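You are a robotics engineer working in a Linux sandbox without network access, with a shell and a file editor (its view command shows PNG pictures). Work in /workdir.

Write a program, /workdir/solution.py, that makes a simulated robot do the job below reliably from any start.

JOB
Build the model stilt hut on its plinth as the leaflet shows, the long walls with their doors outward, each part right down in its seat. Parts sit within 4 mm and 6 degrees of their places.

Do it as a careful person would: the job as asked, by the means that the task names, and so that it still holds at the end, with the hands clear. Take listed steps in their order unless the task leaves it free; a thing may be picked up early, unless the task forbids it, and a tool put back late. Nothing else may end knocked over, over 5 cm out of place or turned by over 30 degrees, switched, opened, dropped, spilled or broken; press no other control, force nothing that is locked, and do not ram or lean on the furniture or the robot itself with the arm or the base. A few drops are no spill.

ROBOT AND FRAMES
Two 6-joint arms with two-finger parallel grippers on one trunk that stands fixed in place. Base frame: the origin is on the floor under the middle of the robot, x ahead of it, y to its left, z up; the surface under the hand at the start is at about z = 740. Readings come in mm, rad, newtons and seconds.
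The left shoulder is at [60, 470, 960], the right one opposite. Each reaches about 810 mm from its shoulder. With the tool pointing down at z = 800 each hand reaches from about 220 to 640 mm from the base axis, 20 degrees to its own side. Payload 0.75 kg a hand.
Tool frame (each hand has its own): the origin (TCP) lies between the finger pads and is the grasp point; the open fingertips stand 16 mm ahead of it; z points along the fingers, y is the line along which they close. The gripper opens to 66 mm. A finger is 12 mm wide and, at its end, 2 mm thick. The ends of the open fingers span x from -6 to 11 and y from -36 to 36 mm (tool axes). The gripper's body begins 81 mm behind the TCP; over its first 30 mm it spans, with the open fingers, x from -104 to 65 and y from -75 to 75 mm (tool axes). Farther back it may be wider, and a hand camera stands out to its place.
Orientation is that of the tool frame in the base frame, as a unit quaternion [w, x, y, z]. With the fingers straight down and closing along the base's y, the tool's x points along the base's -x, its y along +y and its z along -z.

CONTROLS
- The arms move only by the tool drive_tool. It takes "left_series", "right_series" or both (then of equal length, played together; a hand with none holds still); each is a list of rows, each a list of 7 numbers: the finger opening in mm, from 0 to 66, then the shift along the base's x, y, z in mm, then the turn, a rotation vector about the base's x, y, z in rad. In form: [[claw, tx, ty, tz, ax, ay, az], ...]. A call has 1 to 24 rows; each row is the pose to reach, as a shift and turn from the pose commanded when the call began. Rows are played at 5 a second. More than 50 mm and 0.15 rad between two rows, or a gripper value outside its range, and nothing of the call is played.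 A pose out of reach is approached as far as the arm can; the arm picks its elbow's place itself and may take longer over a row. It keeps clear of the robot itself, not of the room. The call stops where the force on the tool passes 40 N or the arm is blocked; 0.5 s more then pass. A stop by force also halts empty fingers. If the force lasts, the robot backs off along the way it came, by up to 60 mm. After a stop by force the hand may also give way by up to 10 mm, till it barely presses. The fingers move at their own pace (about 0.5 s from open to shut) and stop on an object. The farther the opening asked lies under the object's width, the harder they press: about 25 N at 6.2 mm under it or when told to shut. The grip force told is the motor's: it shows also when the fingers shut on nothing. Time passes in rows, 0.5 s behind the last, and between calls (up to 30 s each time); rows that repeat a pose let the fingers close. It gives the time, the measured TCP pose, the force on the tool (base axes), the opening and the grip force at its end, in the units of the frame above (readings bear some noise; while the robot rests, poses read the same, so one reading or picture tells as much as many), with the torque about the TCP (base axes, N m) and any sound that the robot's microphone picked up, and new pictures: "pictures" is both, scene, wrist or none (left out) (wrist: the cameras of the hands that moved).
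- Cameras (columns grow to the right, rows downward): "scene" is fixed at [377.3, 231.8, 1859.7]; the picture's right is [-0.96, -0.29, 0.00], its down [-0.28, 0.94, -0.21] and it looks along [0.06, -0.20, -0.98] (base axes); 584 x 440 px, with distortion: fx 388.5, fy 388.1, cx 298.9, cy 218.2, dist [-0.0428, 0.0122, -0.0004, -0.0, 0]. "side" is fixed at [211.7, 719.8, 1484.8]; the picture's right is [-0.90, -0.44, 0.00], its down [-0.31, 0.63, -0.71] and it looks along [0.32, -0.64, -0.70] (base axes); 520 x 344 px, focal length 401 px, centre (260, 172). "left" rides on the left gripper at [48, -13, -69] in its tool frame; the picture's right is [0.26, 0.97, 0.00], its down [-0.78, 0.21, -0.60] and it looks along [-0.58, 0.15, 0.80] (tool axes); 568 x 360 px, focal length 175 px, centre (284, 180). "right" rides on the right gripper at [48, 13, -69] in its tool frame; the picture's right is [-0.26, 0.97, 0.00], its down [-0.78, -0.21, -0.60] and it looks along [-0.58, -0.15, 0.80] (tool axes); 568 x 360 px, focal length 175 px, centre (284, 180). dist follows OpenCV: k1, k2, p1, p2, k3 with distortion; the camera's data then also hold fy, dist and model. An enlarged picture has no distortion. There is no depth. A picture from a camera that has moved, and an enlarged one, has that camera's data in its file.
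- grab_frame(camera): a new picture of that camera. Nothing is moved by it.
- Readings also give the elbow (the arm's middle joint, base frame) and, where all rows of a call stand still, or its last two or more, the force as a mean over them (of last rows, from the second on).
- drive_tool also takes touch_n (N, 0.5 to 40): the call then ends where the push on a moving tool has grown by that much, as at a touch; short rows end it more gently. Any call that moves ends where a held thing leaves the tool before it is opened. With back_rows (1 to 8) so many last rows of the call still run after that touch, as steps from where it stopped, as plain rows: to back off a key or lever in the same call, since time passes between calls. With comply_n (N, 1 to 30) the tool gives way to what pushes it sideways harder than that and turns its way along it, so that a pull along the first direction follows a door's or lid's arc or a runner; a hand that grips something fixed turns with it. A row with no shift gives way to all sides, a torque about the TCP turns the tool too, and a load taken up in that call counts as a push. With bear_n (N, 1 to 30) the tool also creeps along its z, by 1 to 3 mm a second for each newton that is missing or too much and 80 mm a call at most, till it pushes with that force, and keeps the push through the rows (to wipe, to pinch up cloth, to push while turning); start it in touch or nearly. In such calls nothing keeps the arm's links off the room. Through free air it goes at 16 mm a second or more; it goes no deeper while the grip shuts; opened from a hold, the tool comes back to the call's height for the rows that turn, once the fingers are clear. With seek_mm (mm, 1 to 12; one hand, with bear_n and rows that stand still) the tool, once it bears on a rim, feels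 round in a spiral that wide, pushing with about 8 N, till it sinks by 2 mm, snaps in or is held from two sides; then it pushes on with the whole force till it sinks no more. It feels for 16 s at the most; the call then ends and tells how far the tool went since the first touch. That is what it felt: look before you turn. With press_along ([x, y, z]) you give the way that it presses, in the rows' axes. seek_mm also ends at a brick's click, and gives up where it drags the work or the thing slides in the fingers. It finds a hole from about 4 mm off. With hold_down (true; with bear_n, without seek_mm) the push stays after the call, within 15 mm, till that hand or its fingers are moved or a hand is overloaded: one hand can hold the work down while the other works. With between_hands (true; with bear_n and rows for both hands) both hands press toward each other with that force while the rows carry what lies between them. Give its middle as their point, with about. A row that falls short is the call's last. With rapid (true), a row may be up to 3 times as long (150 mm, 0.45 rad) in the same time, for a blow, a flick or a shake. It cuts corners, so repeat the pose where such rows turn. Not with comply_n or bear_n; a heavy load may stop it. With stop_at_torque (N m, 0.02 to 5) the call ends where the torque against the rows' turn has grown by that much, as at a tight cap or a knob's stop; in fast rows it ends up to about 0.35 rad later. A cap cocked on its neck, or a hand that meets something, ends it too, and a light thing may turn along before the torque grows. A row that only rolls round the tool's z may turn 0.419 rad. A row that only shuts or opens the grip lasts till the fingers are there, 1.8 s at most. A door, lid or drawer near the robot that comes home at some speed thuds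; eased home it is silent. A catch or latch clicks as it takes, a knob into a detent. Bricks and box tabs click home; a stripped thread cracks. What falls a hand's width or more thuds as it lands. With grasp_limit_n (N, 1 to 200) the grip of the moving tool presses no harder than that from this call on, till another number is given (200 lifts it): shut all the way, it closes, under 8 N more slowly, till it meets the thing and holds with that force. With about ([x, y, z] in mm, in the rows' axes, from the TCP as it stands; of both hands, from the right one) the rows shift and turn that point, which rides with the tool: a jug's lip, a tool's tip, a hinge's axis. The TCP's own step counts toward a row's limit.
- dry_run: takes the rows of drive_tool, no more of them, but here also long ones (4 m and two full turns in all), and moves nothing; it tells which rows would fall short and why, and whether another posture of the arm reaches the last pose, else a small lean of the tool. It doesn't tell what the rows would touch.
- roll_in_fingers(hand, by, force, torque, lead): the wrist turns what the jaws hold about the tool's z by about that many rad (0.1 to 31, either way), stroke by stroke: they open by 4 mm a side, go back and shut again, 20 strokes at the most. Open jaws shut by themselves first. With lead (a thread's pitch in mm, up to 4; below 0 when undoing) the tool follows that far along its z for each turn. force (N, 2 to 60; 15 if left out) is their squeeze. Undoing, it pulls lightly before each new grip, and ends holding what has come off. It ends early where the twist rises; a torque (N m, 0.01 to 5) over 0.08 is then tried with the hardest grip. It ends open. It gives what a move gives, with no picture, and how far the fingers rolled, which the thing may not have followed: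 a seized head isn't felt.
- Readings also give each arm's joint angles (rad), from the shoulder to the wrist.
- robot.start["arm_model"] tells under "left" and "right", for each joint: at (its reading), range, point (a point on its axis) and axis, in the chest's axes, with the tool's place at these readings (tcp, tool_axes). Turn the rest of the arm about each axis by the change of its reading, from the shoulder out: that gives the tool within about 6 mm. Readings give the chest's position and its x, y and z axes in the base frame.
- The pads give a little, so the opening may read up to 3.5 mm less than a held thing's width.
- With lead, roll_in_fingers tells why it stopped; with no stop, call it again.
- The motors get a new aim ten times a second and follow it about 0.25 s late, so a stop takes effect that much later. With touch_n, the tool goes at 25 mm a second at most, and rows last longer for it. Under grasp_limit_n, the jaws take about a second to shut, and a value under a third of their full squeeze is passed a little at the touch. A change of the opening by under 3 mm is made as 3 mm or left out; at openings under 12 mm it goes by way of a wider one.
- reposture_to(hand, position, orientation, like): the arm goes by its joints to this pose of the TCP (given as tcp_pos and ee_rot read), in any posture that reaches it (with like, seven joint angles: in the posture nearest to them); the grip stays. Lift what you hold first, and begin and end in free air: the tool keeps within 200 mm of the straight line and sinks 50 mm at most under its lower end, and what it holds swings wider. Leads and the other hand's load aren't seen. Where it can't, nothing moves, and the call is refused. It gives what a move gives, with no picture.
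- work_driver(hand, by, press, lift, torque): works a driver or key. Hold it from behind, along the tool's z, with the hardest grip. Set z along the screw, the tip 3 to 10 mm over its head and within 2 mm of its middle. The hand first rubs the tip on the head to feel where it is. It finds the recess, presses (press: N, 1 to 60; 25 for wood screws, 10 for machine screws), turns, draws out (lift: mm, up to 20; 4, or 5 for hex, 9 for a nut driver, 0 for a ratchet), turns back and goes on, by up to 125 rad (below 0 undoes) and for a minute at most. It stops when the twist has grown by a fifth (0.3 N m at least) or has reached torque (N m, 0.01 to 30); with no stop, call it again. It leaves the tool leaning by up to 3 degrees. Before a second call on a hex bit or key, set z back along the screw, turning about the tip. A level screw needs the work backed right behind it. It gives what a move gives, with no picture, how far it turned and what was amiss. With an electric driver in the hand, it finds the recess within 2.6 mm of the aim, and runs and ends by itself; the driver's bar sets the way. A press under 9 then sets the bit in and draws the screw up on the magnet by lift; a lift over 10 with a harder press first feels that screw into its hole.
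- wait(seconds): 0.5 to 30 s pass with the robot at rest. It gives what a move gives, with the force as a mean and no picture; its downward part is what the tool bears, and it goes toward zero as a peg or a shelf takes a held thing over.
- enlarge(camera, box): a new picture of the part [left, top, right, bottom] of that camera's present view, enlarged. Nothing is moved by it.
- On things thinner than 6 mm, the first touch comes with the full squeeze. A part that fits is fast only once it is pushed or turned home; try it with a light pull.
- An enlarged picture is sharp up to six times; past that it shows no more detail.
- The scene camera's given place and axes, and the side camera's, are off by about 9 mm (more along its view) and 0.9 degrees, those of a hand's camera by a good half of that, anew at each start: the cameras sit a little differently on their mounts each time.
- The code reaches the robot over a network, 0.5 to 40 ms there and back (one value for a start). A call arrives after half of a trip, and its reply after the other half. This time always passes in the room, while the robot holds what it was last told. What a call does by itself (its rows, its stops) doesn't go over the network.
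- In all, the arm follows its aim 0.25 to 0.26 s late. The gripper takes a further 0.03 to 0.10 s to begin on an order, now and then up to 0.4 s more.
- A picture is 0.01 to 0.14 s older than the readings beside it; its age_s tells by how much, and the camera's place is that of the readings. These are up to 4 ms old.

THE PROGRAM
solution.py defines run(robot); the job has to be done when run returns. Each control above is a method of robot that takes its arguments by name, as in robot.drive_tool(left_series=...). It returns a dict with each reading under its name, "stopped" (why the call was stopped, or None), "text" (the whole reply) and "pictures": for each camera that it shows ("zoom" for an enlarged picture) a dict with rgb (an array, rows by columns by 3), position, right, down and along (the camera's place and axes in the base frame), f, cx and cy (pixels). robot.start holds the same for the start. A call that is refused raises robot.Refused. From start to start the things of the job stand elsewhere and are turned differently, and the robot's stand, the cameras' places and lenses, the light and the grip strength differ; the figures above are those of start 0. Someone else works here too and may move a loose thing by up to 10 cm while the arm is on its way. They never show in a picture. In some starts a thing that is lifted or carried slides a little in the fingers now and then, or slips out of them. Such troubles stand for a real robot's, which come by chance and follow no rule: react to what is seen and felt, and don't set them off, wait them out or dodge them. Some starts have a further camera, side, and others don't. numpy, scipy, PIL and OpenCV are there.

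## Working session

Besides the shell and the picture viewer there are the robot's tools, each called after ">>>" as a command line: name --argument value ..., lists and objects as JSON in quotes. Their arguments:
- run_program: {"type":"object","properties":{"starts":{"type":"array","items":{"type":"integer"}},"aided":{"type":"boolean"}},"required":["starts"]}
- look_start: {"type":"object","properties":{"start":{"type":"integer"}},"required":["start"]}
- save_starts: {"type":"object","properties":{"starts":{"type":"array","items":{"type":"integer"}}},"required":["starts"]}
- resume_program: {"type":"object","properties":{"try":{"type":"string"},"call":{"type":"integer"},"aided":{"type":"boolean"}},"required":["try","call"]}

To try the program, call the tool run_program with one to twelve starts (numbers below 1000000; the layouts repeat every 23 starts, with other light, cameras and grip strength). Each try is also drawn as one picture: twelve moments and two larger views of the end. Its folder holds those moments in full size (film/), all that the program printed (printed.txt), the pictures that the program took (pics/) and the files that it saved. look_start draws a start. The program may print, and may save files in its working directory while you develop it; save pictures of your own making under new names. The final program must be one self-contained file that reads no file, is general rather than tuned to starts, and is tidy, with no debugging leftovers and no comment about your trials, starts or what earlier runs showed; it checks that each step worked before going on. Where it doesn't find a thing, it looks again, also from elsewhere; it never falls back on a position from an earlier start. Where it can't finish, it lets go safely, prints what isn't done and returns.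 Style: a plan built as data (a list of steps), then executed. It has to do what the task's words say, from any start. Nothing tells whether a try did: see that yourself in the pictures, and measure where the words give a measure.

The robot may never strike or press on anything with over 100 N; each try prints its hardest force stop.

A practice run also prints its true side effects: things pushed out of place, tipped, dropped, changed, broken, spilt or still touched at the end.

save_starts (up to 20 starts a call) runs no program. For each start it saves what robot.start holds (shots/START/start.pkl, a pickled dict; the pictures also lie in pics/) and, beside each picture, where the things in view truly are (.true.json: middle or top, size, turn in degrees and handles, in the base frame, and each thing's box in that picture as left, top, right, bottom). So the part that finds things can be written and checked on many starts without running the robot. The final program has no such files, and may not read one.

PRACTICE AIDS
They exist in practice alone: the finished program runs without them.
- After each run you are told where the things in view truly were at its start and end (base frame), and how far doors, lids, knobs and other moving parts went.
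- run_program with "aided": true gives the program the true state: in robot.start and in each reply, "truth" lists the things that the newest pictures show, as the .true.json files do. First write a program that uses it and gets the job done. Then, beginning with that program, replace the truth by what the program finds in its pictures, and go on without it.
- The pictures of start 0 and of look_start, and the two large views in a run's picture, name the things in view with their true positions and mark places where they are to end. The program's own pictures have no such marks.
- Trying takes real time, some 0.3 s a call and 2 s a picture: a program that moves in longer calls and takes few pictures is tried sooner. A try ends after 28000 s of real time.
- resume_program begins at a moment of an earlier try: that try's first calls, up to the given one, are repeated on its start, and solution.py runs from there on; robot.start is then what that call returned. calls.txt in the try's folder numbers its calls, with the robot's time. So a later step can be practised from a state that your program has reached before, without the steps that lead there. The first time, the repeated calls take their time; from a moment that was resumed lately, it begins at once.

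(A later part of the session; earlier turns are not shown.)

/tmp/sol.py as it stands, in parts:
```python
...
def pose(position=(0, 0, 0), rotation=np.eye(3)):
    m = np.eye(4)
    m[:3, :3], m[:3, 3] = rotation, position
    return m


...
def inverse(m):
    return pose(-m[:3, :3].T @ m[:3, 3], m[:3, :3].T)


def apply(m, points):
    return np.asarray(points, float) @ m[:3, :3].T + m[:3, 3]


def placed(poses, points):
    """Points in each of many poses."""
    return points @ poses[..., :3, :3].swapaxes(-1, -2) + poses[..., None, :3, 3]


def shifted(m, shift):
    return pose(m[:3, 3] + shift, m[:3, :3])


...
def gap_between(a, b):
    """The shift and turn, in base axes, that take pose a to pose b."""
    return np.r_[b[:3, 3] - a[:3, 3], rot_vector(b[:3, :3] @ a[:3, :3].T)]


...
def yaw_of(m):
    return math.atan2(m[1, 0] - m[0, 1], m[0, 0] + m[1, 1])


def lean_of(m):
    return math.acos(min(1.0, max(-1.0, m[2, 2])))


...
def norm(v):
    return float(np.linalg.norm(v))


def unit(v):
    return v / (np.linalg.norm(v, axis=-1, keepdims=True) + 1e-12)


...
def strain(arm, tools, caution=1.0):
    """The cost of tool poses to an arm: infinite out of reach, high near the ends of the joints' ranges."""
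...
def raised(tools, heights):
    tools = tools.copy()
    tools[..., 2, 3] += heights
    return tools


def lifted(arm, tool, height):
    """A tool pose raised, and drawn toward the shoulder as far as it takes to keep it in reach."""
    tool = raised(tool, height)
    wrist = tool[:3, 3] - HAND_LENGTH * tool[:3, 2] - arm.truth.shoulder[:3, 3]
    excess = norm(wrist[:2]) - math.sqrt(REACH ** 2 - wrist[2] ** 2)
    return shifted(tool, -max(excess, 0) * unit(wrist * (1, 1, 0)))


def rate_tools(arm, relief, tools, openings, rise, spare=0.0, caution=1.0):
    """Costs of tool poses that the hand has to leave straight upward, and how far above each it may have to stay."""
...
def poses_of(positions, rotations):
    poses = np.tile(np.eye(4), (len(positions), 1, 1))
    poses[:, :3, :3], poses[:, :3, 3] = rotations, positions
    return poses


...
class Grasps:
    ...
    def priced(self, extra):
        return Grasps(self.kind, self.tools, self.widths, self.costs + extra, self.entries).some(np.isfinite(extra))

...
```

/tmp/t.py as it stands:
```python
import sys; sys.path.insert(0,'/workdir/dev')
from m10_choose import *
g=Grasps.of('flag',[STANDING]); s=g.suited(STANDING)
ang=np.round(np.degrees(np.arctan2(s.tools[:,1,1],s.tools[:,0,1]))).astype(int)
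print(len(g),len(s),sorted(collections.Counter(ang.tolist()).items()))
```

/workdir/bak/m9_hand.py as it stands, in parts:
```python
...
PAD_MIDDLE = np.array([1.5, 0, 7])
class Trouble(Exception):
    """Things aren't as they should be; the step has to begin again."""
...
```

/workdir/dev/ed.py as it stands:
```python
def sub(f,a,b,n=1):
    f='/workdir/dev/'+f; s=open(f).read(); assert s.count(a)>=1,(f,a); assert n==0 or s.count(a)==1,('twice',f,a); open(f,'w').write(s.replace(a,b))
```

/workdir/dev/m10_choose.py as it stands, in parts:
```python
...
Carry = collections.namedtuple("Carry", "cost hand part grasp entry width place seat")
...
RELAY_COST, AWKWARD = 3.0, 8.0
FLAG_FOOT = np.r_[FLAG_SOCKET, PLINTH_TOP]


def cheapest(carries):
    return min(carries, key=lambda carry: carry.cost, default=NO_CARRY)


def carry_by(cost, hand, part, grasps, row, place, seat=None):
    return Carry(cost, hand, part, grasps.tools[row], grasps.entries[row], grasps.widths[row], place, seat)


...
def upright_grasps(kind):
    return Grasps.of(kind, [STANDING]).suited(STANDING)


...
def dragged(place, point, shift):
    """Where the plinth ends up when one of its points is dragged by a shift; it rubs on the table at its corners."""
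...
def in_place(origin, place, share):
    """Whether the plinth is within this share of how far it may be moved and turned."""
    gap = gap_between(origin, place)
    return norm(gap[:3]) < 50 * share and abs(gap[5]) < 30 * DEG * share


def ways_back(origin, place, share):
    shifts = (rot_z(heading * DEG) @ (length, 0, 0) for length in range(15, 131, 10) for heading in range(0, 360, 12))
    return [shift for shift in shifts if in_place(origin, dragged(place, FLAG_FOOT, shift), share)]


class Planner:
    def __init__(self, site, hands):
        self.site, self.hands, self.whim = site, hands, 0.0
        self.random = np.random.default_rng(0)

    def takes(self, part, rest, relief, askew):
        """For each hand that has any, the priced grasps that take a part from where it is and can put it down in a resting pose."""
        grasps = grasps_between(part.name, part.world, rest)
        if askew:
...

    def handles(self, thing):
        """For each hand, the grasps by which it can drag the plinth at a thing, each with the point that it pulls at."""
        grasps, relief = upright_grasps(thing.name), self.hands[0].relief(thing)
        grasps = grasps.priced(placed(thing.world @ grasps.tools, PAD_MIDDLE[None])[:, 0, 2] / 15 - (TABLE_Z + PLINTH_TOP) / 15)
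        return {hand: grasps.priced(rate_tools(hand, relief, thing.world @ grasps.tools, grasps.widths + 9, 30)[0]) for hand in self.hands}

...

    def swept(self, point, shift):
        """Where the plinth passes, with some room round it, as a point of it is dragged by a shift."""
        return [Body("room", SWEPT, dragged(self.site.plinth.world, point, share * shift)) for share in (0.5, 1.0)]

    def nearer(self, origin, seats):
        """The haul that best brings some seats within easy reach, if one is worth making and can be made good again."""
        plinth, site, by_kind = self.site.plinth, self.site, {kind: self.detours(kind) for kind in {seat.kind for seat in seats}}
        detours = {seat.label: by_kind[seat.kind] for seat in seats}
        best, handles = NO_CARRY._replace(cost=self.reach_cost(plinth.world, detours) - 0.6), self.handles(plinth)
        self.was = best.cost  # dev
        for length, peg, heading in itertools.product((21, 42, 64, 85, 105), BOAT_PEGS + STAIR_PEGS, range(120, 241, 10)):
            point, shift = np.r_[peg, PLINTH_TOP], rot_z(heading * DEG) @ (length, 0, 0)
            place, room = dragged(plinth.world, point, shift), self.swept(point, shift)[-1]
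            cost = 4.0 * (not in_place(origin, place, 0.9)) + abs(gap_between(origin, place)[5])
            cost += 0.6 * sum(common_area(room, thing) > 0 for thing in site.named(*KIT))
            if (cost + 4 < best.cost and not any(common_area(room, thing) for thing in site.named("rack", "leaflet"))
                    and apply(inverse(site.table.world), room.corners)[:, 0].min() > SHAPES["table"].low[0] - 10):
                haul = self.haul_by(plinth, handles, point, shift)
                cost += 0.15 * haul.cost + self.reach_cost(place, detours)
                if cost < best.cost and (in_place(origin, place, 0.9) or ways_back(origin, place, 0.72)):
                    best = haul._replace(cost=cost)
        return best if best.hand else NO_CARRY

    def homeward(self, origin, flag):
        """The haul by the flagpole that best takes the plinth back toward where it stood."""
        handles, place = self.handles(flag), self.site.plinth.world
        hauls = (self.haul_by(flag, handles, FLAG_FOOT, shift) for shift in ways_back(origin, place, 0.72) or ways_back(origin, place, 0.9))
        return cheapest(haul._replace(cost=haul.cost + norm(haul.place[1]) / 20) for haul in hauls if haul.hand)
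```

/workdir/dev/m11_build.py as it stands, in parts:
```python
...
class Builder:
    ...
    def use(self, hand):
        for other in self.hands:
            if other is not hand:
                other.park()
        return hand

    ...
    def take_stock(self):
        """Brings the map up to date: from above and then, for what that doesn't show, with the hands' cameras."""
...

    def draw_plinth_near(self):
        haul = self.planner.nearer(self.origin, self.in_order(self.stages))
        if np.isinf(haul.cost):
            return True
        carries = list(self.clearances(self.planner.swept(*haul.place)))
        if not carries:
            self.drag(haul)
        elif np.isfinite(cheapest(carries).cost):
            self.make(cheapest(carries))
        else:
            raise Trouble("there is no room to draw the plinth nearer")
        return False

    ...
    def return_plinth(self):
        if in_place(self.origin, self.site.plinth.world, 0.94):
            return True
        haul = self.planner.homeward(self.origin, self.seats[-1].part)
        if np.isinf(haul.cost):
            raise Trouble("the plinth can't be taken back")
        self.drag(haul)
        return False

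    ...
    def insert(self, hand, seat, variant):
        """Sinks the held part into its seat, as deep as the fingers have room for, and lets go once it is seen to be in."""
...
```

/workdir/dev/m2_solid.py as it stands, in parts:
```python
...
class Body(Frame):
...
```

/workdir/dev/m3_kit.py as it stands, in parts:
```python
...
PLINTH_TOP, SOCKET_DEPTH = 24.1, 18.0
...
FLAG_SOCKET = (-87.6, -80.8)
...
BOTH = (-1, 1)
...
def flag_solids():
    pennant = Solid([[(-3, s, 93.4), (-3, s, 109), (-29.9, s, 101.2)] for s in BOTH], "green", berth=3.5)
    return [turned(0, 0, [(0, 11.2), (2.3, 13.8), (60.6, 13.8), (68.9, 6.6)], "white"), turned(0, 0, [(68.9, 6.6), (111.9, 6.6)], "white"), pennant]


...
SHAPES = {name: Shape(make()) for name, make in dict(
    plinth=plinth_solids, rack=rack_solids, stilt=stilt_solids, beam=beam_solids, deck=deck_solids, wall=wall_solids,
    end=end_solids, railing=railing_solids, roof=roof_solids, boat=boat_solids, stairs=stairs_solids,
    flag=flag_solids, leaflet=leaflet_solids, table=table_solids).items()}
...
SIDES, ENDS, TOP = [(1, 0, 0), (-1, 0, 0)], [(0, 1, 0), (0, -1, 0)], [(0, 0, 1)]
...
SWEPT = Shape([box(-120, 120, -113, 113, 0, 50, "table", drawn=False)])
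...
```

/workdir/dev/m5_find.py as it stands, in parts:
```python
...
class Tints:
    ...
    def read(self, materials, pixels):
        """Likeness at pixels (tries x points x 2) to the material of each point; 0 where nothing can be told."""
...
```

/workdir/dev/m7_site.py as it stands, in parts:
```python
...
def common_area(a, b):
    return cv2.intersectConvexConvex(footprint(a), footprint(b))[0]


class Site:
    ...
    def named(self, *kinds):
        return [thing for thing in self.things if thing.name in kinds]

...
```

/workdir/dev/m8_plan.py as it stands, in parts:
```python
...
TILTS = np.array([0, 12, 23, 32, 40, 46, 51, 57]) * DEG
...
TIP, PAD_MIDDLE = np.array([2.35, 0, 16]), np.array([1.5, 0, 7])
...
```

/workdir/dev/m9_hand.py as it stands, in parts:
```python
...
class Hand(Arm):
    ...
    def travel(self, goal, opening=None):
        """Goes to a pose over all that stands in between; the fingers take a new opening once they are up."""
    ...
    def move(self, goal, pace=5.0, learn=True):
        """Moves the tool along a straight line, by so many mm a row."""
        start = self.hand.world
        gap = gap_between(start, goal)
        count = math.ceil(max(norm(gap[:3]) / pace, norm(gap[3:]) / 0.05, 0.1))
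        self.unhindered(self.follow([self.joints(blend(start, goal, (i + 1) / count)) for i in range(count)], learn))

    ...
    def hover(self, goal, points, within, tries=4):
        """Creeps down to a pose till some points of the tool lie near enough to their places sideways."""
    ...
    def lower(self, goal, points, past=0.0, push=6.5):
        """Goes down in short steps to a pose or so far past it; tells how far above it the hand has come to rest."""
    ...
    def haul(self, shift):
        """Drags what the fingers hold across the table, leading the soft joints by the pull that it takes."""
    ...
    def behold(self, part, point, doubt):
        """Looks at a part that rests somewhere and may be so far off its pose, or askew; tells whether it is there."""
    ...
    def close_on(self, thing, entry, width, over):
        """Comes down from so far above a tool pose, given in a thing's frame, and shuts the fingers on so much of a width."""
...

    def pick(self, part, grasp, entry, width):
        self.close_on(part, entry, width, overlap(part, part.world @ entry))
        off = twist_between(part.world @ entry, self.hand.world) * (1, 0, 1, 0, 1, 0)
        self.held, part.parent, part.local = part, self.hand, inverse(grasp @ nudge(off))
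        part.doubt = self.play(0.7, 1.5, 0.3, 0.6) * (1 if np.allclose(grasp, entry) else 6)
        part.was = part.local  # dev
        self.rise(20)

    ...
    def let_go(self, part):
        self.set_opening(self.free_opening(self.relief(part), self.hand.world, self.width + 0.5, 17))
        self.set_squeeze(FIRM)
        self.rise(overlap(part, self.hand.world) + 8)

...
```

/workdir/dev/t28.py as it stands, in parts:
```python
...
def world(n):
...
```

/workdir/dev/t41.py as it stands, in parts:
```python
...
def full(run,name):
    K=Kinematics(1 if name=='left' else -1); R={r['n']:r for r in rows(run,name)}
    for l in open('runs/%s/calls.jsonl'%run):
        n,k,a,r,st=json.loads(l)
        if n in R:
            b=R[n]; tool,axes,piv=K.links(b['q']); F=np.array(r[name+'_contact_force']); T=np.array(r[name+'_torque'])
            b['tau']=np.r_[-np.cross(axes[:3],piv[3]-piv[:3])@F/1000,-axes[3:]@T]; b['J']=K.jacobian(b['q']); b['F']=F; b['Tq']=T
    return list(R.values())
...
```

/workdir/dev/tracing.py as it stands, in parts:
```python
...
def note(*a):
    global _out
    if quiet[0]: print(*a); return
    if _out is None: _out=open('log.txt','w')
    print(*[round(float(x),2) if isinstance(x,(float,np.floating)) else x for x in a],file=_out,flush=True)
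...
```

```bash
cd /workdir; sed -i 's/berth=3.5/berth=0.0/' dev/m3_kit.py; python3 /tmp/t.py; sed -i 's/"green", berth=0.0/"green", berth=2.5/' dev/m3_kit.py; python3 /tmp/t.py; sed -n 129,172p dev/m3_kit.py; cat dev/t28.py
```

```text
1440 466 [(-135, 8), (-120, 25), (-105, 57), (-90, 57), (-75, 57), (-60, 25), (-45, 8), (0, 4), (60, 25), (75, 57), (90, 57), (105, 57), (120, 25), (180, 4)]
1440 226 [(-120, 4), (-105, 28), (-90, 56), (-75, 28), (-60, 4), (75, 25), (90, 56), (105, 25)]

class Seat:
    """A part's place on the plinth, how deep it sinks into it, and the seats that guide it at points (x, y).

    On its way down the part passes gates: a height and the play along x and y there."""

    def __init__(self, label, kind, x, y, z, depth, guides=(), yaw=0.0):
        self.label, self.kind, self.depth, self.guides = label, kind, depth, guides
        self.place, self.part, self.spare = upright(x, y, z, yaw), None, min(depth - 4.5, 38.0)
        self.tippy, self.push = kind == "railing", dict(railing=3.0, end=4.0).get(kind, 6.5)
        self.gates = [(depth, (9.0, 0.9)), (RIB_TOP, (0.8, 9.0))] if kind == "end" else [(depth, (1.4, 1.4))]
        self.top = max(s.corners[:, 2].max() for s in SHAPES[kind].solids if (s.corners[:, :2].min(0) * s.corners[:, :2].max(0) < 0).all())
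        turns = 24 if kind == "stilt" else 2 if kind in TWOFOLD else 1
        self.variants = [self.place @ upright(0, 0, 0, 2 * math.pi * i / turns) for i in range(turns)]


def leaflet_stages():
    """The seats, grouped and ordered as the leaflet's steps."""
    across, along = {-1: "left", 1: "right"}, {-1: "front", 1: "back"}
    foot = PLINTH_TOP - SOCKET_DEPTH
    floor = foot + STILT_TOP + BEAM_TOP + DECK_TOP
    at = lambda x, y: (HUT_X + x, HUT_Y + y)
    stilts = {(i, j): Seat(f"{along[j]} {across[i]} stilt", "stilt", *at(i * SPAN, j * SPAN), foot, SOCKET_DEPTH)
              for i in BOTH for j in BOTH}
    beams = {i: Seat(f"{across[i]} beam", "beam", *at(i * SPAN, 0), foot + STILT_TOP, 11.0,
                     [(stilts[i, j], at(i * SPAN, j * SPAN)) for j in BOTH]) for i in BOTH}
    on_beams = lambda j: [(beams[i], at(i * SPAN, j * HALF_BAY)) for i in BOTH]
    decks = {j: Seat(f"{along[j]} deck board", "deck", *at(0, j * HALF_BAY), floor - DECK_TOP, 15.7, on_beams(j)) for j in BOTH}
    walls = {j: Seat(f"{along[j]} long wall", "wall", *at(0, j * HALF_BAY), floor, 8.0, on_beams(j), (j + 1) * math.pi / 2)
             for j in BOTH}
    between = lambda guides, x: [(guides[j], at(x, j * HALF_BAY)) for j in BOTH]
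    ends = [Seat(f"{across[i]} end wall", "end", *at(i * SPAN, 0), floor, WALL_TOP, between(walls, i * SPAN)) for i in BOTH]
    railings = [Seat(f"{across[i]} railing", "railing", *at(i * RAIL_X, 0), floor, 7.35, between(decks, i * RAIL_X)) for i in BOTH]
    roofs = [Seat(f"{across[i]} roof half", "roof", *at(i * HALF_BAY, 0), floor + WALL_TOP, 7.5, between(walls, i * HALF_BAY))
             for i in BOTH]
    yard = [Seat("boat", "boat", *np.mean(BOAT_PEGS, 0), PLINTH_TOP, 7.0), Seat("stairs", "stairs", *STAIRS_AT, PLINTH_TOP, 7.0)]
    flag = [Seat("flagpole", "flag", *FLAG_SOCKET, foot, SOCKET_DEPTH)]
    return [list(stilts.values()), list(beams.values()), list(decks.values()), list(walls.values()), ends, railings, roofs, yard, flag]


CLEARING = Shape([box(-110, 110, -110, 110, 0, 50, "table", drawn=False)])
SWEPT = Shape([box(-120, 120, -113, 113, 0, 50, "table", drawn=False)])
HANDOVER = Body("handover", Shape([box(250, 420, -130, 130, 0, 50, "table", drawn=False)]), STANDING)
PLATFORM = Body("platform", Shape([box(-300, 195, -620, 620, 700, 838, "black", drawn=False)]), np.eye(4))
"offline: plan all carries on a layout"
import sys; sys.path.insert(0,'/workdir/dev')
from t22 import *
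from m11_build import *
import m11_build
TRUE=[(528,5,0),(474,-74,0),(572,59,0),(469,-38,0),(522,50,0),(531,44,0),(541,-27,0),(492,90,0),(542,-121,0),(577,-20,0),(546,-51,0),(507,-75,0),(540,-84,0),(548,-25,0),(478,-70,0),(485,-102,0),(419,25,0),(477,76,0),(458,73,0),(546,-133,0),(484,24,0),(577,30,0),(581,-11,0)]
def world(n):
    s,shot=load(n); b=Builder(s.robot); s=b.site; tab,cam,th=pickle.load(open('v/lay%d.pkl'%n,'rb')); s.table.local=tab; s.things=[Body(k,SHAPES[k],m) for k,m in th]
    x,y,yaw=TRUE[n-23]; P=s.plinth.world; D=upright(x,y,740,yaw_of(P))@inverse(P)
    for t in s.things+[s.table]: t.local=D@t.local
    for t in s.named('stilt'): t.attach(s.named('rack')[0])
    for k in KIT:
        while s.lacking(k):
            part=Body(k,SHAPES[k],STANDING); pl=b.planner.free_places(part,STANDING); want=(400,400 if k=='flag' else -450)
            part.local=pl[np.linalg.norm(pl[:,:2,3]-want,axis=1).argmin()]; s.things.append(part)
    return b
def plan_all(b):
    P=b.site.plinth; out=[]; m11_build.note=lambda *a:None
    def make(c):
        out.append('%s%s%s%.0f'%(c.part.name[:2],'' if c.seat else '^' if c.place[2,3]>760 else '>',c.hand.name[0].upper(),c.cost)+('' if np.allclose(c.grasp,c.entry) else '/'))
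        c.part.local=c.place; c.part.parent=P if c.seat else None
        if c.seat: c.seat.part=c.part
    def drag(h):
        O=b.origin; P.local=dragged(P.world,*h.place); b.hauled=inverse(O)@P.world; out.append('HAUL%s%.1f<%.1f(%d,%d,%d)'%(h.hand.name[0].upper(),h.cost,b.planner.was,*(gap_between(b.origin,P.world)*[1,1,1,57,57,57])[[0,1,5]]))
    b.make,b.drag,b.follow_up=make,drag,lambda:None
    for step in make_plan(b)[4:-2]:
        t=time.time()
        for k in range(12):
            try:
                if step.act(*step.arguments): break
            except Trouble as e:
                out.append('!!'+str(e)[-22:])
                if k>1: return ' '.join(out)
        if 'seat' not in step.title: out.append('|%d'%(time.time()-t))
    return ' '.join(out)
def one(n):
    b=world(n); P=b.site.plinth; t=time.time(); head='%d (%d,%d,%d) '%(n-23,*P.world[:2,3],yaw_of(P.world)/DEG); out=plan_all(b)
    return head+'t%.0f '%(time.time()-t)+out
if __name__=='__main__':
    ns=[int(a)+23 for a in sys.argv[1:]] or range(23,46)
    with mp.Pool(2) as p:
        for r in p.imap(one,ns): print(r,flush=True)
```

```bash
cd /workdir; timeout 570 python3 dev/t28.py 2>&1 | sed -E 's/st[LR][0-9]+ //g' | cut -c1-330
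```

```text
0 (528,5,-96) t37 HAULL6.9<8.3(-27,31,-1) |10 |9 beL2 beL4 deL4 deL4 waR3 waR2 en>R5 enL1 enR3 ra>R7 raL2 raR5 roR4 ro>R7 roR2 st>L6 boR2 flL0 |0
1 (474,-74,83) t48 HAULR8.3<24.7(-40,1,-2) |10 bo^R2 bo>L5 st>R11/ |23 beL1 beL5 deL3 deL4 waR0 waR0 enR1 enR1 raR2 raR1 roR1 roR2 boL4 fl>L7 flR1 |0
2 (572,58,-90) t72 HAULL9.2<25.0(-30,-23,4) |10 ro>R6 ra>R7 wa>R5 ra>R7 |46 beL4 beL2 deL4 deL5 waL4 wa>R6 waL3 enR4 en>R7 enL3 raR3 raL2 roR3 roL3 boR2 flL1 |0
3 (469,-38,-87) t26 |4 |5 be>L6 beR1 beL4/ deL3 deL4 waR1 waR1 enR1 enR3 raR2 raR4 roR1 roR2 boR1 flL1 |0
4 (522,50,-85) t33 |6 |9 beL3 beL2 deL3 deL3 wa>R6 waL2 waR4 enR4 en>R5 enL2 raR3 ra>R7 raL2 roR3 ro>R6 roL2 boR2 flL1 |0
5 (530,44,-91) t36 |7 |8 beL1 beL3 deL4 deL4 wa>R8 waL3 waR3 en>R6 enL2 enR4 ra>R7 raL2 raR3 roL3 roR8/ st>L6 boR2 flL1 |0
6 (541,-27,-92) t41 be>L4 HAULR6.8<9.2(-37,-11,3) |17 |6 be>L5 beR1 beL2 deL5 deL5 waR2 waR1 enR2 enR4 raR2 raR5 roR1 roR3 st>L5 boR1 flL1 |0
7 (492,90,-87) t30 |4 |7 beL1 beL1 deL2 deL3 waL2 waL1 enL3 en>R5 enL1 raL3 ra>R6 raL2 ro>R5 roL1 ro>R6 roL2 boR2 flL1 |0
8 (541,-121,-91) t43 |7 de>L6 de^L5 de>R5 |20 beR1 be>L6 beR2 deR3 deR3 waR2 waR1 enR3 enR1 raR3 raR2 roR2 roR2 st>L6 boR1 flL1 |0
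9 (576,-20,-90) t54 bo>R4 be>R4 HAULL8.6<24.9(-37,-11,3) |34 |5 beR2 beL3 deL7 deL5 waR5 waR2 enR2 enR5 raR2 raR5 roR1 roR6 boR1 flL1 |0
10 (546,-51,-84) t40 HAULR7.1<19.7(-19,-5,1) |9 st>L9/ |14 beR1 beL4 deL5 deL5 waR4 waR1 enR1 enR4 raR2 raR7/ roR1 roL4 boR1 flL2 |0
11 (506,-75,-89) t30 HAULR5.7<6.8(-40,8,1) |9 |5 be>L8 beR2 beL4 deL5 deL5 waR1 waR1 enR1 enR4 raR1 raR4 roR1 roR3 st>L7 boR1 flL1 |0
12 (539,-84,1) t32 HAULR7.1<8.1(-17,34,-4) |8 |7 beL5 beL4 deL2 deL6 waR2 waR1 enR3 enR2 raR4 raR2 roR2 roR2 boR2 st>L6 fl>L5 flR1 |0
13 (548,-24,-90) t37 en>R4 HAULR5.8<10.5(-38,-11,3) |16 |5 beR1 beL2 deL5 deL5 waR3 waR3 enR1 enR3 raR2 raR4 roR1 roR4 st>L5 boR1 flL1 |0
14 (478,-70,-90) t25 |2 |6 beR1 be>L6 beR2 deL5 deL5 waR1 waR1 enR2 enR1 raR3 raR3 roR2 roR4/ boR1 flL1 |0
15 (485,-102,-92) t40 fl>R4 HAULR4.6<5.8(-39,15,0) |17 |6 beL2 beR2 deL4 deL4 waR1 waR0 enR1 enR1 raR3 raR1 roR1 roR2 st>L7 boR1 flR4 |0
16 (419,25,-167) t23 |2 |5 beL1 beL2 deL3 deL3 waR1 waR1 enR3 enR1 raR4 raR1 roR1 roR2 boR4 flL1 |0
17 (477,76,175) t25 |3 |6 beL2 beL3/ deL1 deL3 waL3 waL1 enR4 enR3 raR4 raR2 roR2 roL2 bo>R6 boL1 fl>L8 flL4 |0
18 (458,73,-89) t24 |4 |5 beL1 beL1 deL2 deL3 wa>L4 waL1 waL2 enR3 enL4 raR3 ra>R6 raL1 roR3 ro>R6 roL2 boR1 flL2 |0
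19 (546,-133,96) t67 wa>R4 ro>R4 HAULR13.3<28.4(-94,-41,5) |28 st^L3 st>R3 bo^R2 bo>L6 |23 beR2 be>L5 beR1 deL6 deL5 waR0 waR0 enR1 enR1 raR1 raR2 roR0 roR1 boL4 fl>L5 flR1 !!th can't be taken back !!th can't be taken back !!th can't be taken back
20 (483,24,-89) t23 |5 |4 beR2 beL1 deL3 deL4 waR3 waR2 enR3 en>R5 enL1 raR2 ra>R6 raL2 roR2 roR3 boR2 flL1 |0
21 (576,29,-89) t49 HAULL7.1<24.9(-40,8,1) |7 ra>R6 wa>R6 |25 beL3 beL2 deL4 deL5 waL5 waR3 enR4 en>R7 enL2 raR3 raL2 roR3 ro>R9 roL2 st>L5 boR2 flL1 |0
22 (581,-10,-104) t70 HAULL9.6<10.3(-38,15,1) |13 de>L8 ra>R6 |32 beL2 beL5 deL5 ro>L4 ra>R5 de>L12 deR6 waR3 waR2 enL3 enR3 ra>R8 raL4 raR4 ro>L5 roL1 ro>R7 roR2 st>L5 boR2 flL1 |0
```

```bash
cd /workdir; sed -n 1,32p dev/m3_kit.py; cat > /tmp/e.py <<'E'
import sys,re; sys.path.insert(0,'/workdir/dev')
from ed import sub
f='m10_choose.py'
sub(f,'''FLAG_FOOT = np.r_[FLAG_SOCKET, PLINTH_TOP]
''','')
s=open('/workdir/dev/'+f).read()
a=s.index('def ways_back'); b=s.index('class Planner')
sub(f,s[a:b],'''def pushing_tools(outward):
    """Tool poses in the plinth's frame with both fingertips at the middle of its side that faces this way."""
    aheads = [(-math.sin(tilt) * outward - math.cos(tilt) * UP, way * np.cross(UP, outward)) for tilt in TILTS[2:6] for way in BOTH]
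    rotations = np.array([np.array([np.cross(closing, ahead), closing, ahead]).T for ahead, closing in aheads])
    return poses_of(outward * (SHAPES["plinth"].high + 4) + 0.5 * PLINTH_TOP * UP - rotations @ TIP, rotations)


''')
s=open('/workdir/dev/'+f).read()
a=s.index('    def homeward')
sub(f,s[a:],'''    def homeward(self, origin):
        """The push on a side of the plinth that best takes it back toward where it stood."""
        plinth, pushes = self.site.plinth, []
        relief, back = self.hands[0].relief(plinth), gap_between(plinth.world, origin)[:3]
        for hand, outward in itertools.product(self.hands, np.array(SIDES + ENDS, float)):
            way, tools = plinth.world[:3, :3] @ -outward, pushing_tools(outward)
            length = back @ way - 20
            for thing in self.site.named("rack", "leaflet"):
                while length > 5 and common_area(thing, Body("room", SWEPT, shifted(plinth.world, length * way))):
                    length -= 4
            costs = rate_tools(hand, relief, plinth.world @ tools, np.full(len(tools), WIDEST), 45)[0]
            costs += strain(hand, shifted(np.eye(4), length * way) @ plinth.world @ tools) + norm(back - length * way) / 2
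            if length > 5:
                pushes.append(Carry(costs.min(), hand, plinth, tools[costs.argmin()], None, None, length * way, None))
        return cheapest(pushes)
''')
sub(f,'''cost < best.cost and (in_place(origin, place, 0.9) or ways_back(origin, place, 0.72)):''','''cost < best.cost and abs(gap_between(origin, place)[5]) < 20 * DEG:''')
s=open('/workdir/dev/'+f).read()
a=s.index('    def handles'); b=s.index('    def swept')
sub(f,s[a:b],'''    def handles(self):
        """For each hand, the grasps by which it can drag the plinth at its pegs."""
        plinth, grasps = self.site.plinth, upright_grasps("plinth")
        grasps, relief = grasps.priced((placed(grasps.tools, PAD_MIDDLE[None])[:, 0, 2] - PLINTH_TOP) / 15), self.hands[0].relief(plinth)
        return {hand: grasps.priced(rate_tools(hand, relief, plinth.world @ grasps.tools, grasps.widths + 9, 30)[0]) for hand in self.hands}

    def haul_by(self, handles, point, shift):
        """The best of the handles at a point of the plinth for dragging it by a shift."""
        plinth, hauls = self.site.plinth, []
        for hand, grasps in handles.items():
            there = np.linalg.norm((placed(grasps.tools, PAD_MIDDLE[None])[:, 0] - point)[:, :2], axis=1) < 12
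            tools = pose(shift) @ plinth.world @ grasps.tools
            grasps = grasps.priced(np.where(there, np.maximum(strain(hand, tools), strain(hand, raised(tools, 30))), np.inf))
            if len(grasps):
                hauls.append(carry_by(grasps.costs.min(), hand, plinth, grasps, grasps.costs.argmin(), (point, shift)))
        return cheapest(hauls)

''')
sub(f,'self.handles(plinth)','self.handles()')
sub(f,'self.haul_by(plinth, handles, point, shift)','self.haul_by(handles, point, shift)')
sub(f,'shifted(np.eye(4), length * way) @','pose(length * way) @')
f='m11_build.py'
s=open('/workdir/dev/'+f).read()
a=s.index('    def drag'); b=s.index('    def draw_plinth_near')
sub(f,s[a:b],'''    def slide_plinth(self, hand, point, shift, gap=0.0):
        """Takes a point of the plinth along with a hand that is at it, or so far from it, and keeps count of how far it has gone."""
        plinth, way = self.site.plinth, unit(shift)
        origin, before, start = self.origin, plinth.world, hand.hand.world[:3, 3] + gap * way
        try:
            hand.haul(shift + gap * way)
        finally:
            plinth.local = dragged(before, point, (hand.hand.world[:3, 3] - start) * (1, 1, 0))
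            self.hauled = inverse(origin) @ plinth.world
        if gap:
            hand.move(shifted(hand.hand.world, -gap * way), learn=False)
        hand.let_go(plinth)
        self.take_stock()
        self.hauled = inverse(origin) @ plinth.world
        note("  hauled", gap_between(self.origin, plinth.world) * [1, 1, 1, 57, 57, 57])  # dev

    def drag(self, haul):
        note("== HAUL", haul.hand.name, "cost", haul.cost, "tilt", lean_of(-haul.grasp) / DEG, *haul.place, haul.part.world[:3, 3], yaw_of(haul.part.world) / DEG)  # dev
        self.use(haul.hand).close_on(haul.part, haul.grasp, haul.width, 7.0)
        self.slide_plinth(haul.hand, *haul.place)

    def shove(self, push):
        note("== PUSH", push.hand.name, "cost", push.cost, "tilt", lean_of(-push.grasp) / DEG, push.place)  # dev
        self.use(push.hand).get_beside(push.part, shifted(push.grasp, -8 * unit(push.place @ push.part.world[:3, :3])))
        self.slide_plinth(push.hand, np.zeros(3), push.place, 8.0)

''')
sub(f,'''        haul = self.planner.homeward(self.origin, self.seats[-1].part)
        if np.isinf(haul.cost):
            raise Trouble("the plinth can't be taken back")
        self.drag(haul)
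''','''        push = self.planner.homeward(self.origin)
        if np.isinf(push.cost):
            raise Trouble("the plinth can't be taken back")
        self.shove(push)
''')
f='m9_hand.py'
sub(f,'''    def pick(self, part''','''    def get_beside(self, thing, tool):
        """Brings the open fingers down beside a thing, to a tool pose given in its frame."""
        self.travel(lifted(self, thing.world @ tool, 45), WIDEST)
        if not self.behold(thing, apply(thing.world @ tool, TIP), 5.0):
            raise Trouble(f"the {thing.name} isn't where it was")
        self.hover(raised(thing.world @ tool, 18), TIP[None], 1.5)
        if self.lower(thing.world @ tool, TIP[None]) > 3:
            raise Trouble(f"the fingers don't get down beside the {thing.name}")

    def pick(self, part''')
f='t28.py'
sub(f,'''    b.make,b.drag,''','''    def shove(h):
        O=b.origin; P.local=shifted(P.world,h.place); b.hauled=inverse(O)@P.world; out.append('PUSH%s%.1f(%d,%d,%d)'%(h.hand.name[0].upper(),h.cost,*(gap_between(b.origin,P.world)*[1,1,1,57,57,57])[[0,1,5]]))
    b.shove=shove
    b.make,b.drag,''')
E
python3 /tmp/e.py; python3 dev/t28.py 19 1 | sed -E 's/st[LR][0-9]+ //g'
```

```text
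from m2_solid import *
# ---------------------------------------------------------------- the kit (mm; each part stands on z = 0)

TABLE_Z = 740.0
PLINTH_TOP, SOCKET_DEPTH = 24.1, 18.0
HUT_X, HUT_Y = -4.5, 27.5
SPAN, HALF_BAY, RAIL_X = 42.1, 28.6, 79.3
STILT_TOP, BEAM_TOP, DECK_TOP, WALL_TOP, RIB_TOP = 66.0, 13.7, 7.7, 49.8, 46.0
FLAG_SOCKET = (-87.6, -80.8)
BOAT_PEGS, STAIR_PEGS = [(39.9, -70.6), (71.9, -70.6)], [(-24.6, -42.7), (-24.6, -70.8)]
STAIRS_AT = (-24.6, -62.8)
BOTH = (-1, 1)


def peg(x, y, foot, top):
    return turned(x, y, [(foot, 8.0), (top - 2.3, 8.0), (top, 5.3)], "peg")


def hole(x, y, z, diameter):
    return patch(circle(x, y, diameter), z + 0.02, "hole")


def plinth_solids():
    shore = [(110, 12.5), (83.2, -0.1), (57.2, -32.5), (13.45, -44.8), (-6, -73.2), (0.8, -102.5)]
    sockets = [(HUT_X + i * SPAN, HUT_Y + j * SPAN) for i in BOTH for j in BOTH] + [FLAG_SOCKET]
    return ([box(-110, 110, -102.5, 102.5, 0, PLINTH_TOP, "sand")]
            + [patch([(110, -102.5)] + bay, PLINTH_TOP, "water") for bay in (shore[:3], shore[2:])]
            + [hole(x, y, PLINTH_TOP, 14.5) for x, y in sockets]
            + [peg(x, y, PLINTH_TOP, PLINTH_TOP + 7) for x, y in BOAT_PEGS + STAIR_PEGS])


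def stilt_solids():
19 (546,-133,96) t88 wa>R4 ro>R4 HAULR13.3<28.4(-94,-41,5) |38 st^L3 st>R3 bo^R2 bo>L6 |31 beR2 be>L5 beR1 deL6 deL5 waR0 waR0 enR1 enR1 raR1 raR2 roR0 roR1 boL4 fl>L5 flR1 PUSHR16.2(-15,-25,5) |0
1 (474,-74,83) t51 HAULR8.3<24.7(-40,1,-2) |11 bo^R2 bo>L5 st>R11/ |24 beL1 beL5 deL3 deL4 waR0 waR0 enR1 enR1 raR2 raR1 roR1 roR2 boL4 fl>L7 flR1 |0
```

>>> run_program --starts '[65,1002,1010,55,56,68]'

```text
start 65: the program ran to its end; ended at 1741 s after 1632 calls; force stops 0; side effects: none; picture: runs/048_start65/film.png
truly, at the start (base frame, mm): hut plinth middle [546.0, -133.0, 755.0], turned 97.0 degrees; dark stilt middle [365.0, 88.0, 782.0], turned -100.0 degrees; dark stilt middle [357.0, 43.0, 782.0], turned -100.0 degrees; dark stilt middle [349.0, -2.0, 782.0], turned -100.0 degrees; dark stilt middle [342.0, -48.0, 782.0], turned -100.0 degrees; dark beam middle [477.0, 31.0, 754.0], turned 100.0 degrees; deck board middle [510.0, 170.0, 747.0], turned 10.0 degrees; long wall middle [340.0, -301.0, 768.0], turned 129.0 degrees; white end wall middle [529.0, -302.0, 764.0], turned -34.0 degrees; roof half middle [610.0, -300.0, 762.0], turned -90.0 degrees; white railing middle [382.0, -424.0, 756.0], turned -97.0 degrees; dark beam middle [490.0, 79.0, 754.0], turned -88.0 degrees; deck board middle [575.0, 352.0, 747.0], turned 15.0 degrees; long wall middle [441.0, -324.0, 768.0], turned -88.0 degrees; white end wall middle [498.0, -362.0, 764.0], turned -99.0 degrees; roof half middle [596.0, -408.0, 762.0], turned 89.0 degrees
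truly, at the end (base frame, mm): hut plinth middle [482.0, -164.0, 755.0], turned 108.0 degrees; dark stilt middle [404.0, -151.0, 784.0], turned 152.0 degrees; dark stilt middle [431.0, -231.0, 784.0], turned 140.0 degrees; dark stilt middle [484.0, -124.0, 784.0], turned -173.0 degrees; dark stilt middle [511.0, -205.0, 784.0], turned -130.0 degrees; dark beam middle [471.0, -218.0, 826.0], turned -72.0 degrees; deck board middle [430.0, -187.0, 833.0], turned -72.0 degrees; long wall middle [483.0, -169.0, 862.0], turned 108.0 degrees; white end wall middle [445.0, -138.0, 858.0], turned -73.0 degrees; roof half middle [449.0, -151.0, 906.0], turned -72.0 degrees; white railing middle [482.0, -252.0, 850.0], turned -72.0 degrees; dark beam middle [445.0, -138.0, 826.0], turned 108.0 degrees; deck board middle [485.0, -169.0, 833.0], turned -72.0 degrees; long wall middle [433.0, -186.0, 862.0], turned -72.0 degrees; white end wall middle [471.0, -217.0, 858.0], turned -72.0 degrees; roof half middle [467.0, -204.0, 906.0], turned 108.0 degrees
draw the plinth within reach: the plinth isn't where it was
lay awkward parts ready: the fingers don't hold the stairs
lay awkward parts ready: the fingers don't hold the stairs
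lay awkward parts ready: the fingers don't hold the stairs
lay awkward parts ready: the fingers don't hold the stairs
seat part 10 (wall): the wall has slipped out of the fingers

start 1002: the program ran to its end; ended at 1154 s after 1074 calls; force stops 0; side effects: none; picture: runs/048_start1002/film.png
truly, at the start (base frame, mm): hut plinth middle [548.0, -25.0, 755.0], turned -91.0 degrees; dark stilt middle [385.0, 242.0, 782.0], turned -88.0 degrees; dark stilt middle [387.0, 196.0, 782.0], turned -88.0 degrees; dark stilt middle [389.0, 150.0, 782.0], turned -88.0 degrees; dark stilt middle [390.0, 104.0, 782.0], turned -88.0 degrees; dark beam middle [466.0, 344.0, 754.0], turned -7.0 degrees; deck board middle [529.0, 201.0, 747.0], turned -19.0 degrees; long wall middle [327.0, -198.0, 768.0], turned -127.0 degrees; white end wall middle [400.0, -69.0, 764.0], turned -111.0 degrees; roof half middle [600.0, -226.0, 762.0], turned -98.0 degrees; white railing middle [376.0, -437.0, 756.0], turned -95.0 degrees; dark beam middle [319.0, -11.0, 754.0], turned -173.0 degrees; deck board middle [596.0, 433.0, 747.0], turned -167.0 degrees; long wall middle [410.0, -230.0, 768.0], turned -81.0 degrees; white end wall middle [507.0, -317.0, 764.0], turned -144.0 degrees; roof half middle [632.0, -340.0, 762.0], turned 87.0 degrees
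truly, at the end (base frame, mm): hut plinth middle [513.0, -34.0, 755.0], turned -84.0 degrees; dark stilt middle [578.0, 20.0, 784.0], turned -9.0 degrees; dark stilt middle [495.0, 12.0, 784.0], turned -175.0 degrees; dark stilt middle [503.0, -72.0, 784.0], turned -159.0 degrees; dark stilt middle [586.0, -64.0, 784.0], turned -115.0 degrees; dark beam middle [537.0, 16.0, 826.0], turned 95.0 degrees; deck board middle [512.0, -28.0, 833.0], turned -85.0 degrees; long wall middle [514.0, -28.0, 862.0], turned -84.0 degrees; white end wall middle [536.0, 17.0, 858.0], turned 95.0 degrees; roof half middle [544.0, -53.0, 906.0], turned -85.0 degrees; white railing middle [548.0, -104.0, 850.0], turned 95.0 degrees; dark beam middle [545.0, -67.0, 826.0], turned 95.0 degrees; deck board middle [569.0, -23.0, 833.0], turned 96.0 degrees; long wall middle [567.0, -23.0, 862.0], turned 95.0 degrees; white end wall middle [545.0, -67.0, 858.0], turned -85.0 degrees; roof half middle [538.0, 4.0, 906.0], turned 96.0 degrees

start 1010: the program ran to its end; ended at 1453 s after 1362 calls; force stops 0; side effects: none; picture: runs/048_start1010/film.png
truly, at the start (base frame, mm): hut plinth middle [577.0, 30.0, 755.0], turned -90.0 degrees; dark stilt middle [457.0, 326.0, 782.0], turned -90.0 degrees; dark stilt middle [457.0, 280.0, 782.0], turned -90.0 degrees; dark stilt middle [457.0, 234.0, 782.0], turned -90.0 degrees; dark stilt middle [457.0, 188.0, 782.0], turned -90.0 degrees; dark beam middle [376.0, 65.0, 754.0], turned -17.0 degrees; deck board middle [734.0, 392.0, 747.0], turned 138.0 degrees; long wall middle [408.0, -228.0, 768.0], turned -76.0 degrees; white end wall middle [639.0, -171.0, 764.0], turned 33.0 degrees; roof half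 middle [587.0, -403.0, 762.0], turned -62.0 degrees; white railing middle [354.0, -118.0, 756.0], turned 9.0 degrees; dark beam middle [569.0, 318.0, 754.0], turned 69.0 degrees; deck board middle [504.0, 468.0, 747.0], turned 25.0 degrees; long wall middle [498.0, -160.0, 768.0], turned -91.0 degrees; white end wall middle [573.0, -246.0, 764.0], turned -120.0 degrees; roof half middle [690.0, -241.0, 762.0], turned -90.0 degrees
truly, at the end (base frame, mm): hut plinth middle [538.0, 39.0, 755.0], turned -88.0 degrees; dark stilt middle [609.0, 5.0, 784.0], turned -46.0 degrees; dark stilt middle [606.0, 89.0, 784.0], turned -15.0 degrees; dark stilt middle [521.0, 86.0, 784.0], turned -166.0 degrees; dark stilt middle [525.0, 2.0, 784.0], turned -166.0 degrees; dark beam middle [567.0, 3.0, 826.0], turned 92.0 degrees; deck board middle [537.0, 44.0, 833.0], turned 92.0 degrees; long wall middle [539.0, 43.0, 862.0], turned -88.0 degrees; white end wall middle [564.0, 87.0, 858.0], turned 93.0 degrees; roof half middle [567.0, 16.0, 906.0], turned -87.0 degrees; white railing middle [569.0, -34.0, 850.0], turned -87.0 degrees; dark beam middle [564.0, 87.0, 826.0], turned 92.0 degrees; deck board middle [594.0, 46.0, 833.0], turned -88.0 degrees; long wall middle [592.0, 46.0, 862.0], turned 92.0 degrees; white end wall middle [566.0, 3.0, 858.0], turned -87.0 degrees; roof half middle [565.0, 73.0, 906.0], turned -87.0 degrees
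seat part 10 (wall): there is no room to seat the front long wall as it is held

start 55: the program ran to its end; ended at 1619 s after 1330 calls; force stops 0; side effects: none; picture: runs/048_start55/film.png
truly, at the start (base frame, mm): hut plinth middle [577.0, -20.0, 755.0], turned -90.0 degrees; dark stilt middle [399.0, 255.0, 782.0], turned -97.0 degrees; dark stilt middle [393.0, 209.0, 782.0], turned -97.0 degrees; dark stilt middle [387.0, 164.0, 782.0], turned -97.0 degrees; dark stilt middle [381.0, 118.0, 782.0], turned -97.0 degrees; dark beam middle [402.0, -38.0, 754.0], turned -152.0 degrees; deck board middle [698.0, 241.0, 747.0], turned -168.0 degrees; long wall middle [404.0, -246.0, 768.0], turned -74.0 degrees; white end wall middle [673.0, -226.0, 764.0], turned -42.0 degrees; roof half middle [558.0, -403.0, 762.0], turned -144.0 degrees; white railing middle [455.0, -320.0, 756.0], turned -3.0 degrees; dark beam middle [523.0, 293.0, 754.0], turned 155.0 degrees; deck board middle [671.0, 400.0, 747.0], turned -35.0 degrees; long wall middle [507.0, -238.0, 768.0], turned -109.0 degrees; white end wall middle [575.0, -269.0, 764.0], turned -144.0 degrees; roof half middle [673.0, -363.0, 762.0], turned -5.0 degrees
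truly, at the end (base frame, mm): hut plinth middle [492.0, -33.0, 755.0], turned -84.0 degrees; dark stilt middle [482.0, -72.0, 784.0], turned -39.0 degrees; dark stilt middle [473.0, 12.0, 784.0], turned -23.0 degrees; dark stilt middle [565.0, -63.0, 784.0], turned -147.0 degrees; dark beam middle [524.0, -67.0, 826.0], turned 96.0 degrees; deck board middle [491.0, -28.0, 833.0], turned 96.0 degrees; long wall middle [546.0, -22.0, 862.0], turned 96.0 degrees; white end wall middle [516.0, 17.0, 858.0], turned -84.0 degrees; roof half middle [522.0, -53.0, 906.0], turned -84.0 degrees; white railing middle [528.0, -104.0, 850.0], turned 96.0 degrees; dark beam middle [515.0, 17.0, 826.0], turned -84.0 degrees; deck board middle [548.0, -22.0, 833.0], turned -84.0 degrees; long wall middle [493.0, -28.0, 862.0], turned -84.0 degrees; white end wall middle [524.0, -66.0, 858.0], turned -84.0 degrees; roof half middle [517.0, 4.0, 906.0], turned 97.0 degrees; white railing middle [511.0, 54.0, 850.0], turned 96.0 degrees
draw the plinth within reach: the plinth isn't where it was
seat part 18 (stairs): the stairs has slipped out of the fingers
seat part 18 (stairs): no part can be brought to the place of the stairs
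seat part 18 (stairs): no part can be brought to the place of the stairs
seat part 18 (stairs): no part can be brought to the place of the stairs
seat part 18 (stairs): no part can be brought to the place of the stairs
seat part 18 (stairs): no part can be brought to the place of the stairs
seat part 18 (stairs): no part can be brought to the place of the stairs
seat part 18 (stairs): no part can be brought to the place of the stairs
seat part 18 (stairs): no part can be brought to the place of the stairs
gave up seat part 18 (stairs)

start 56: the program ran to its end; ended at 1140 s after 1060 calls; force stops 0; side effects: none; picture: runs/048_start56/film.png
truly, at the start (base frame, mm): hut plinth middle [546.0, -51.0, 755.0], turned -85.0 degrees; dark stilt middle [378.0, 205.0, 782.0], turned -88.0 degrees; dark stilt middle [380.0, 159.0, 782.0], turned -88.0 degrees; dark stilt middle [382.0, 113.0, 782.0], turned -88.0 degrees; dark stilt middle [383.0, 67.0, 782.0], turned -88.0 degrees; dark beam middle [607.0, 391.0, 754.0], turned 34.0 degrees; deck board middle [521.0, 198.0, 747.0], turned -12.0 degrees; long wall middle [330.0, -352.0, 768.0], turned 76.0 degrees; white end wall middle [462.0, -252.0, 764.0], turned 163.0 degrees; roof half middle [360.0, -84.0, 762.0], turned 102.0 degrees; white railing middle [462.0, -443.0, 756.0], turned -95.0 degrees; dark beam middle [350.0, -4.0, 754.0], turned -108.0 degrees; deck board middle [477.0, 397.0, 747.0], turned 91.0 degrees; long wall middle [386.0, -231.0, 768.0], turned -82.0 degrees; white end wall middle [566.0, -239.0, 764.0], turned -127.0 degrees; roof half middle [598.0, -337.0, 762.0], turned -131.0 degrees
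truly, at the end (base frame, mm): hut plinth middle [527.0, -43.0, 755.0], turned -84.0 degrees; dark stilt middle [591.0, 11.0, 784.0], turned -8.0 degrees; dark stilt middle [508.0, 2.0, 784.0], turned -160.0 degrees; dark stilt middle [517.0, -82.0, 784.0], turned -69.0 degrees; dark stilt middle [601.0, -73.0, 784.0], turned -84.0 degrees; dark beam middle [550.0, 6.0, 826.0], turned 96.0 degrees; deck board middle [526.0, -39.0, 833.0], turned -84.0 degrees; long wall middle [690.0, -4.0, 769.0], turned 89.0 degrees; white end wall middle [560.0, -77.0, 858.0], turned 96.0 degrees; roof half middle [553.0, -8.0, 906.0], turned 95.0 degrees; white railing middle [563.0, -114.0, 850.0], turned 97.0 degrees; dark beam middle [559.0, -77.0, 826.0], turned -84.0 degrees; deck board middle [583.0, -32.0, 833.0], turned 96.0 degrees; long wall middle [528.0, -38.0, 862.0], turned -84.0 degrees; white end wall middle [551.0, 6.0, 858.0], turned -83.0 degrees; roof half middle [559.0, -65.0, 906.0], turned -85.0 degrees
seat part 8 (deck): the deck isn't where it was

start 68: the program ran to its end; ended at 1582 s after 1467 calls; force stops 0; side effects: none; picture: runs/048_start68/film.png
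truly, at the start (base frame, mm): hut plinth middle [581.0, -11.0, 755.0], turned -105.0 degrees; dark stilt middle [393.0, 280.0, 782.0], turned -92.0 degrees; dark stilt middle [391.0, 234.0, 782.0], turned -92.0 degrees; dark stilt middle [390.0, 188.0, 782.0], turned -92.0 degrees; dark stilt middle [388.0, 143.0, 782.0], turned -92.0 degrees; dark beam middle [551.0, 153.0, 754.0], turned -95.0 degrees; deck board middle [583.0, 291.0, 747.0], turned 180.0 degrees; long wall middle [385.0, -215.0, 768.0], turned -76.0 degrees; white end wall middle [561.0, -172.0, 764.0], turned -108.0 degrees; roof half middle [395.0, 54.0, 762.0], turned 161.0 degrees; white railing middle [408.0, -346.0, 756.0], turned 111.0 degrees; dark beam middle [531.0, 210.0, 754.0], turned -81.0 degrees; deck board middle [569.0, 415.0, 747.0], turned 29.0 degrees; long wall middle [462.0, -222.0, 768.0], turned -93.0 degrees; white end wall middle [423.0, -114.0, 764.0], turned 28.0 degrees; roof half middle [670.0, -325.0, 762.0], turned 89.0 degrees
truly, at the end (base frame, mm): hut plinth middle [545.0, 5.0, 755.0], turned -102.0 degrees; dark stilt middle [523.0, -29.0, 784.0], turned 170.0 degrees; dark stilt middle [540.0, 54.0, 784.0], turned 165.0 degrees; dark stilt middle [605.0, -45.0, 784.0], turned -106.0 degrees; dark stilt middle [622.0, 37.0, 784.0], turned -146.0 degrees; dark beam middle [581.0, 46.0, 826.0], turned -102.0 degrees; deck board middle [544.0, 10.0, 833.0], turned 78.0 degrees; long wall middle [598.0, -1.0, 862.0], turned 78.0 degrees; roof half middle [578.0, 33.0, 906.0], turned -102.0 degrees; white railing middle [556.0, -73.0, 850.0], turned -102.0 degrees; dark beam middle [564.0, -37.0, 826.0], turned -102.0 degrees; deck board middle [600.0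, -1.0, 833.0], turned -102.0 degrees; long wall middle [546.0, 10.0, 862.0], turned -102.0 degrees; white end wall middle [580.0, 46.0, 858.0], turned 78.0 degrees; roof half middle [566.0, -23.0, 906.0], turned -103.0 degrees; white railing middle [588.0, 81.0, 850.0], turned 78.0 degrees
seat part 16 (roof): the roof doesn't sit in the fingers as it should
```

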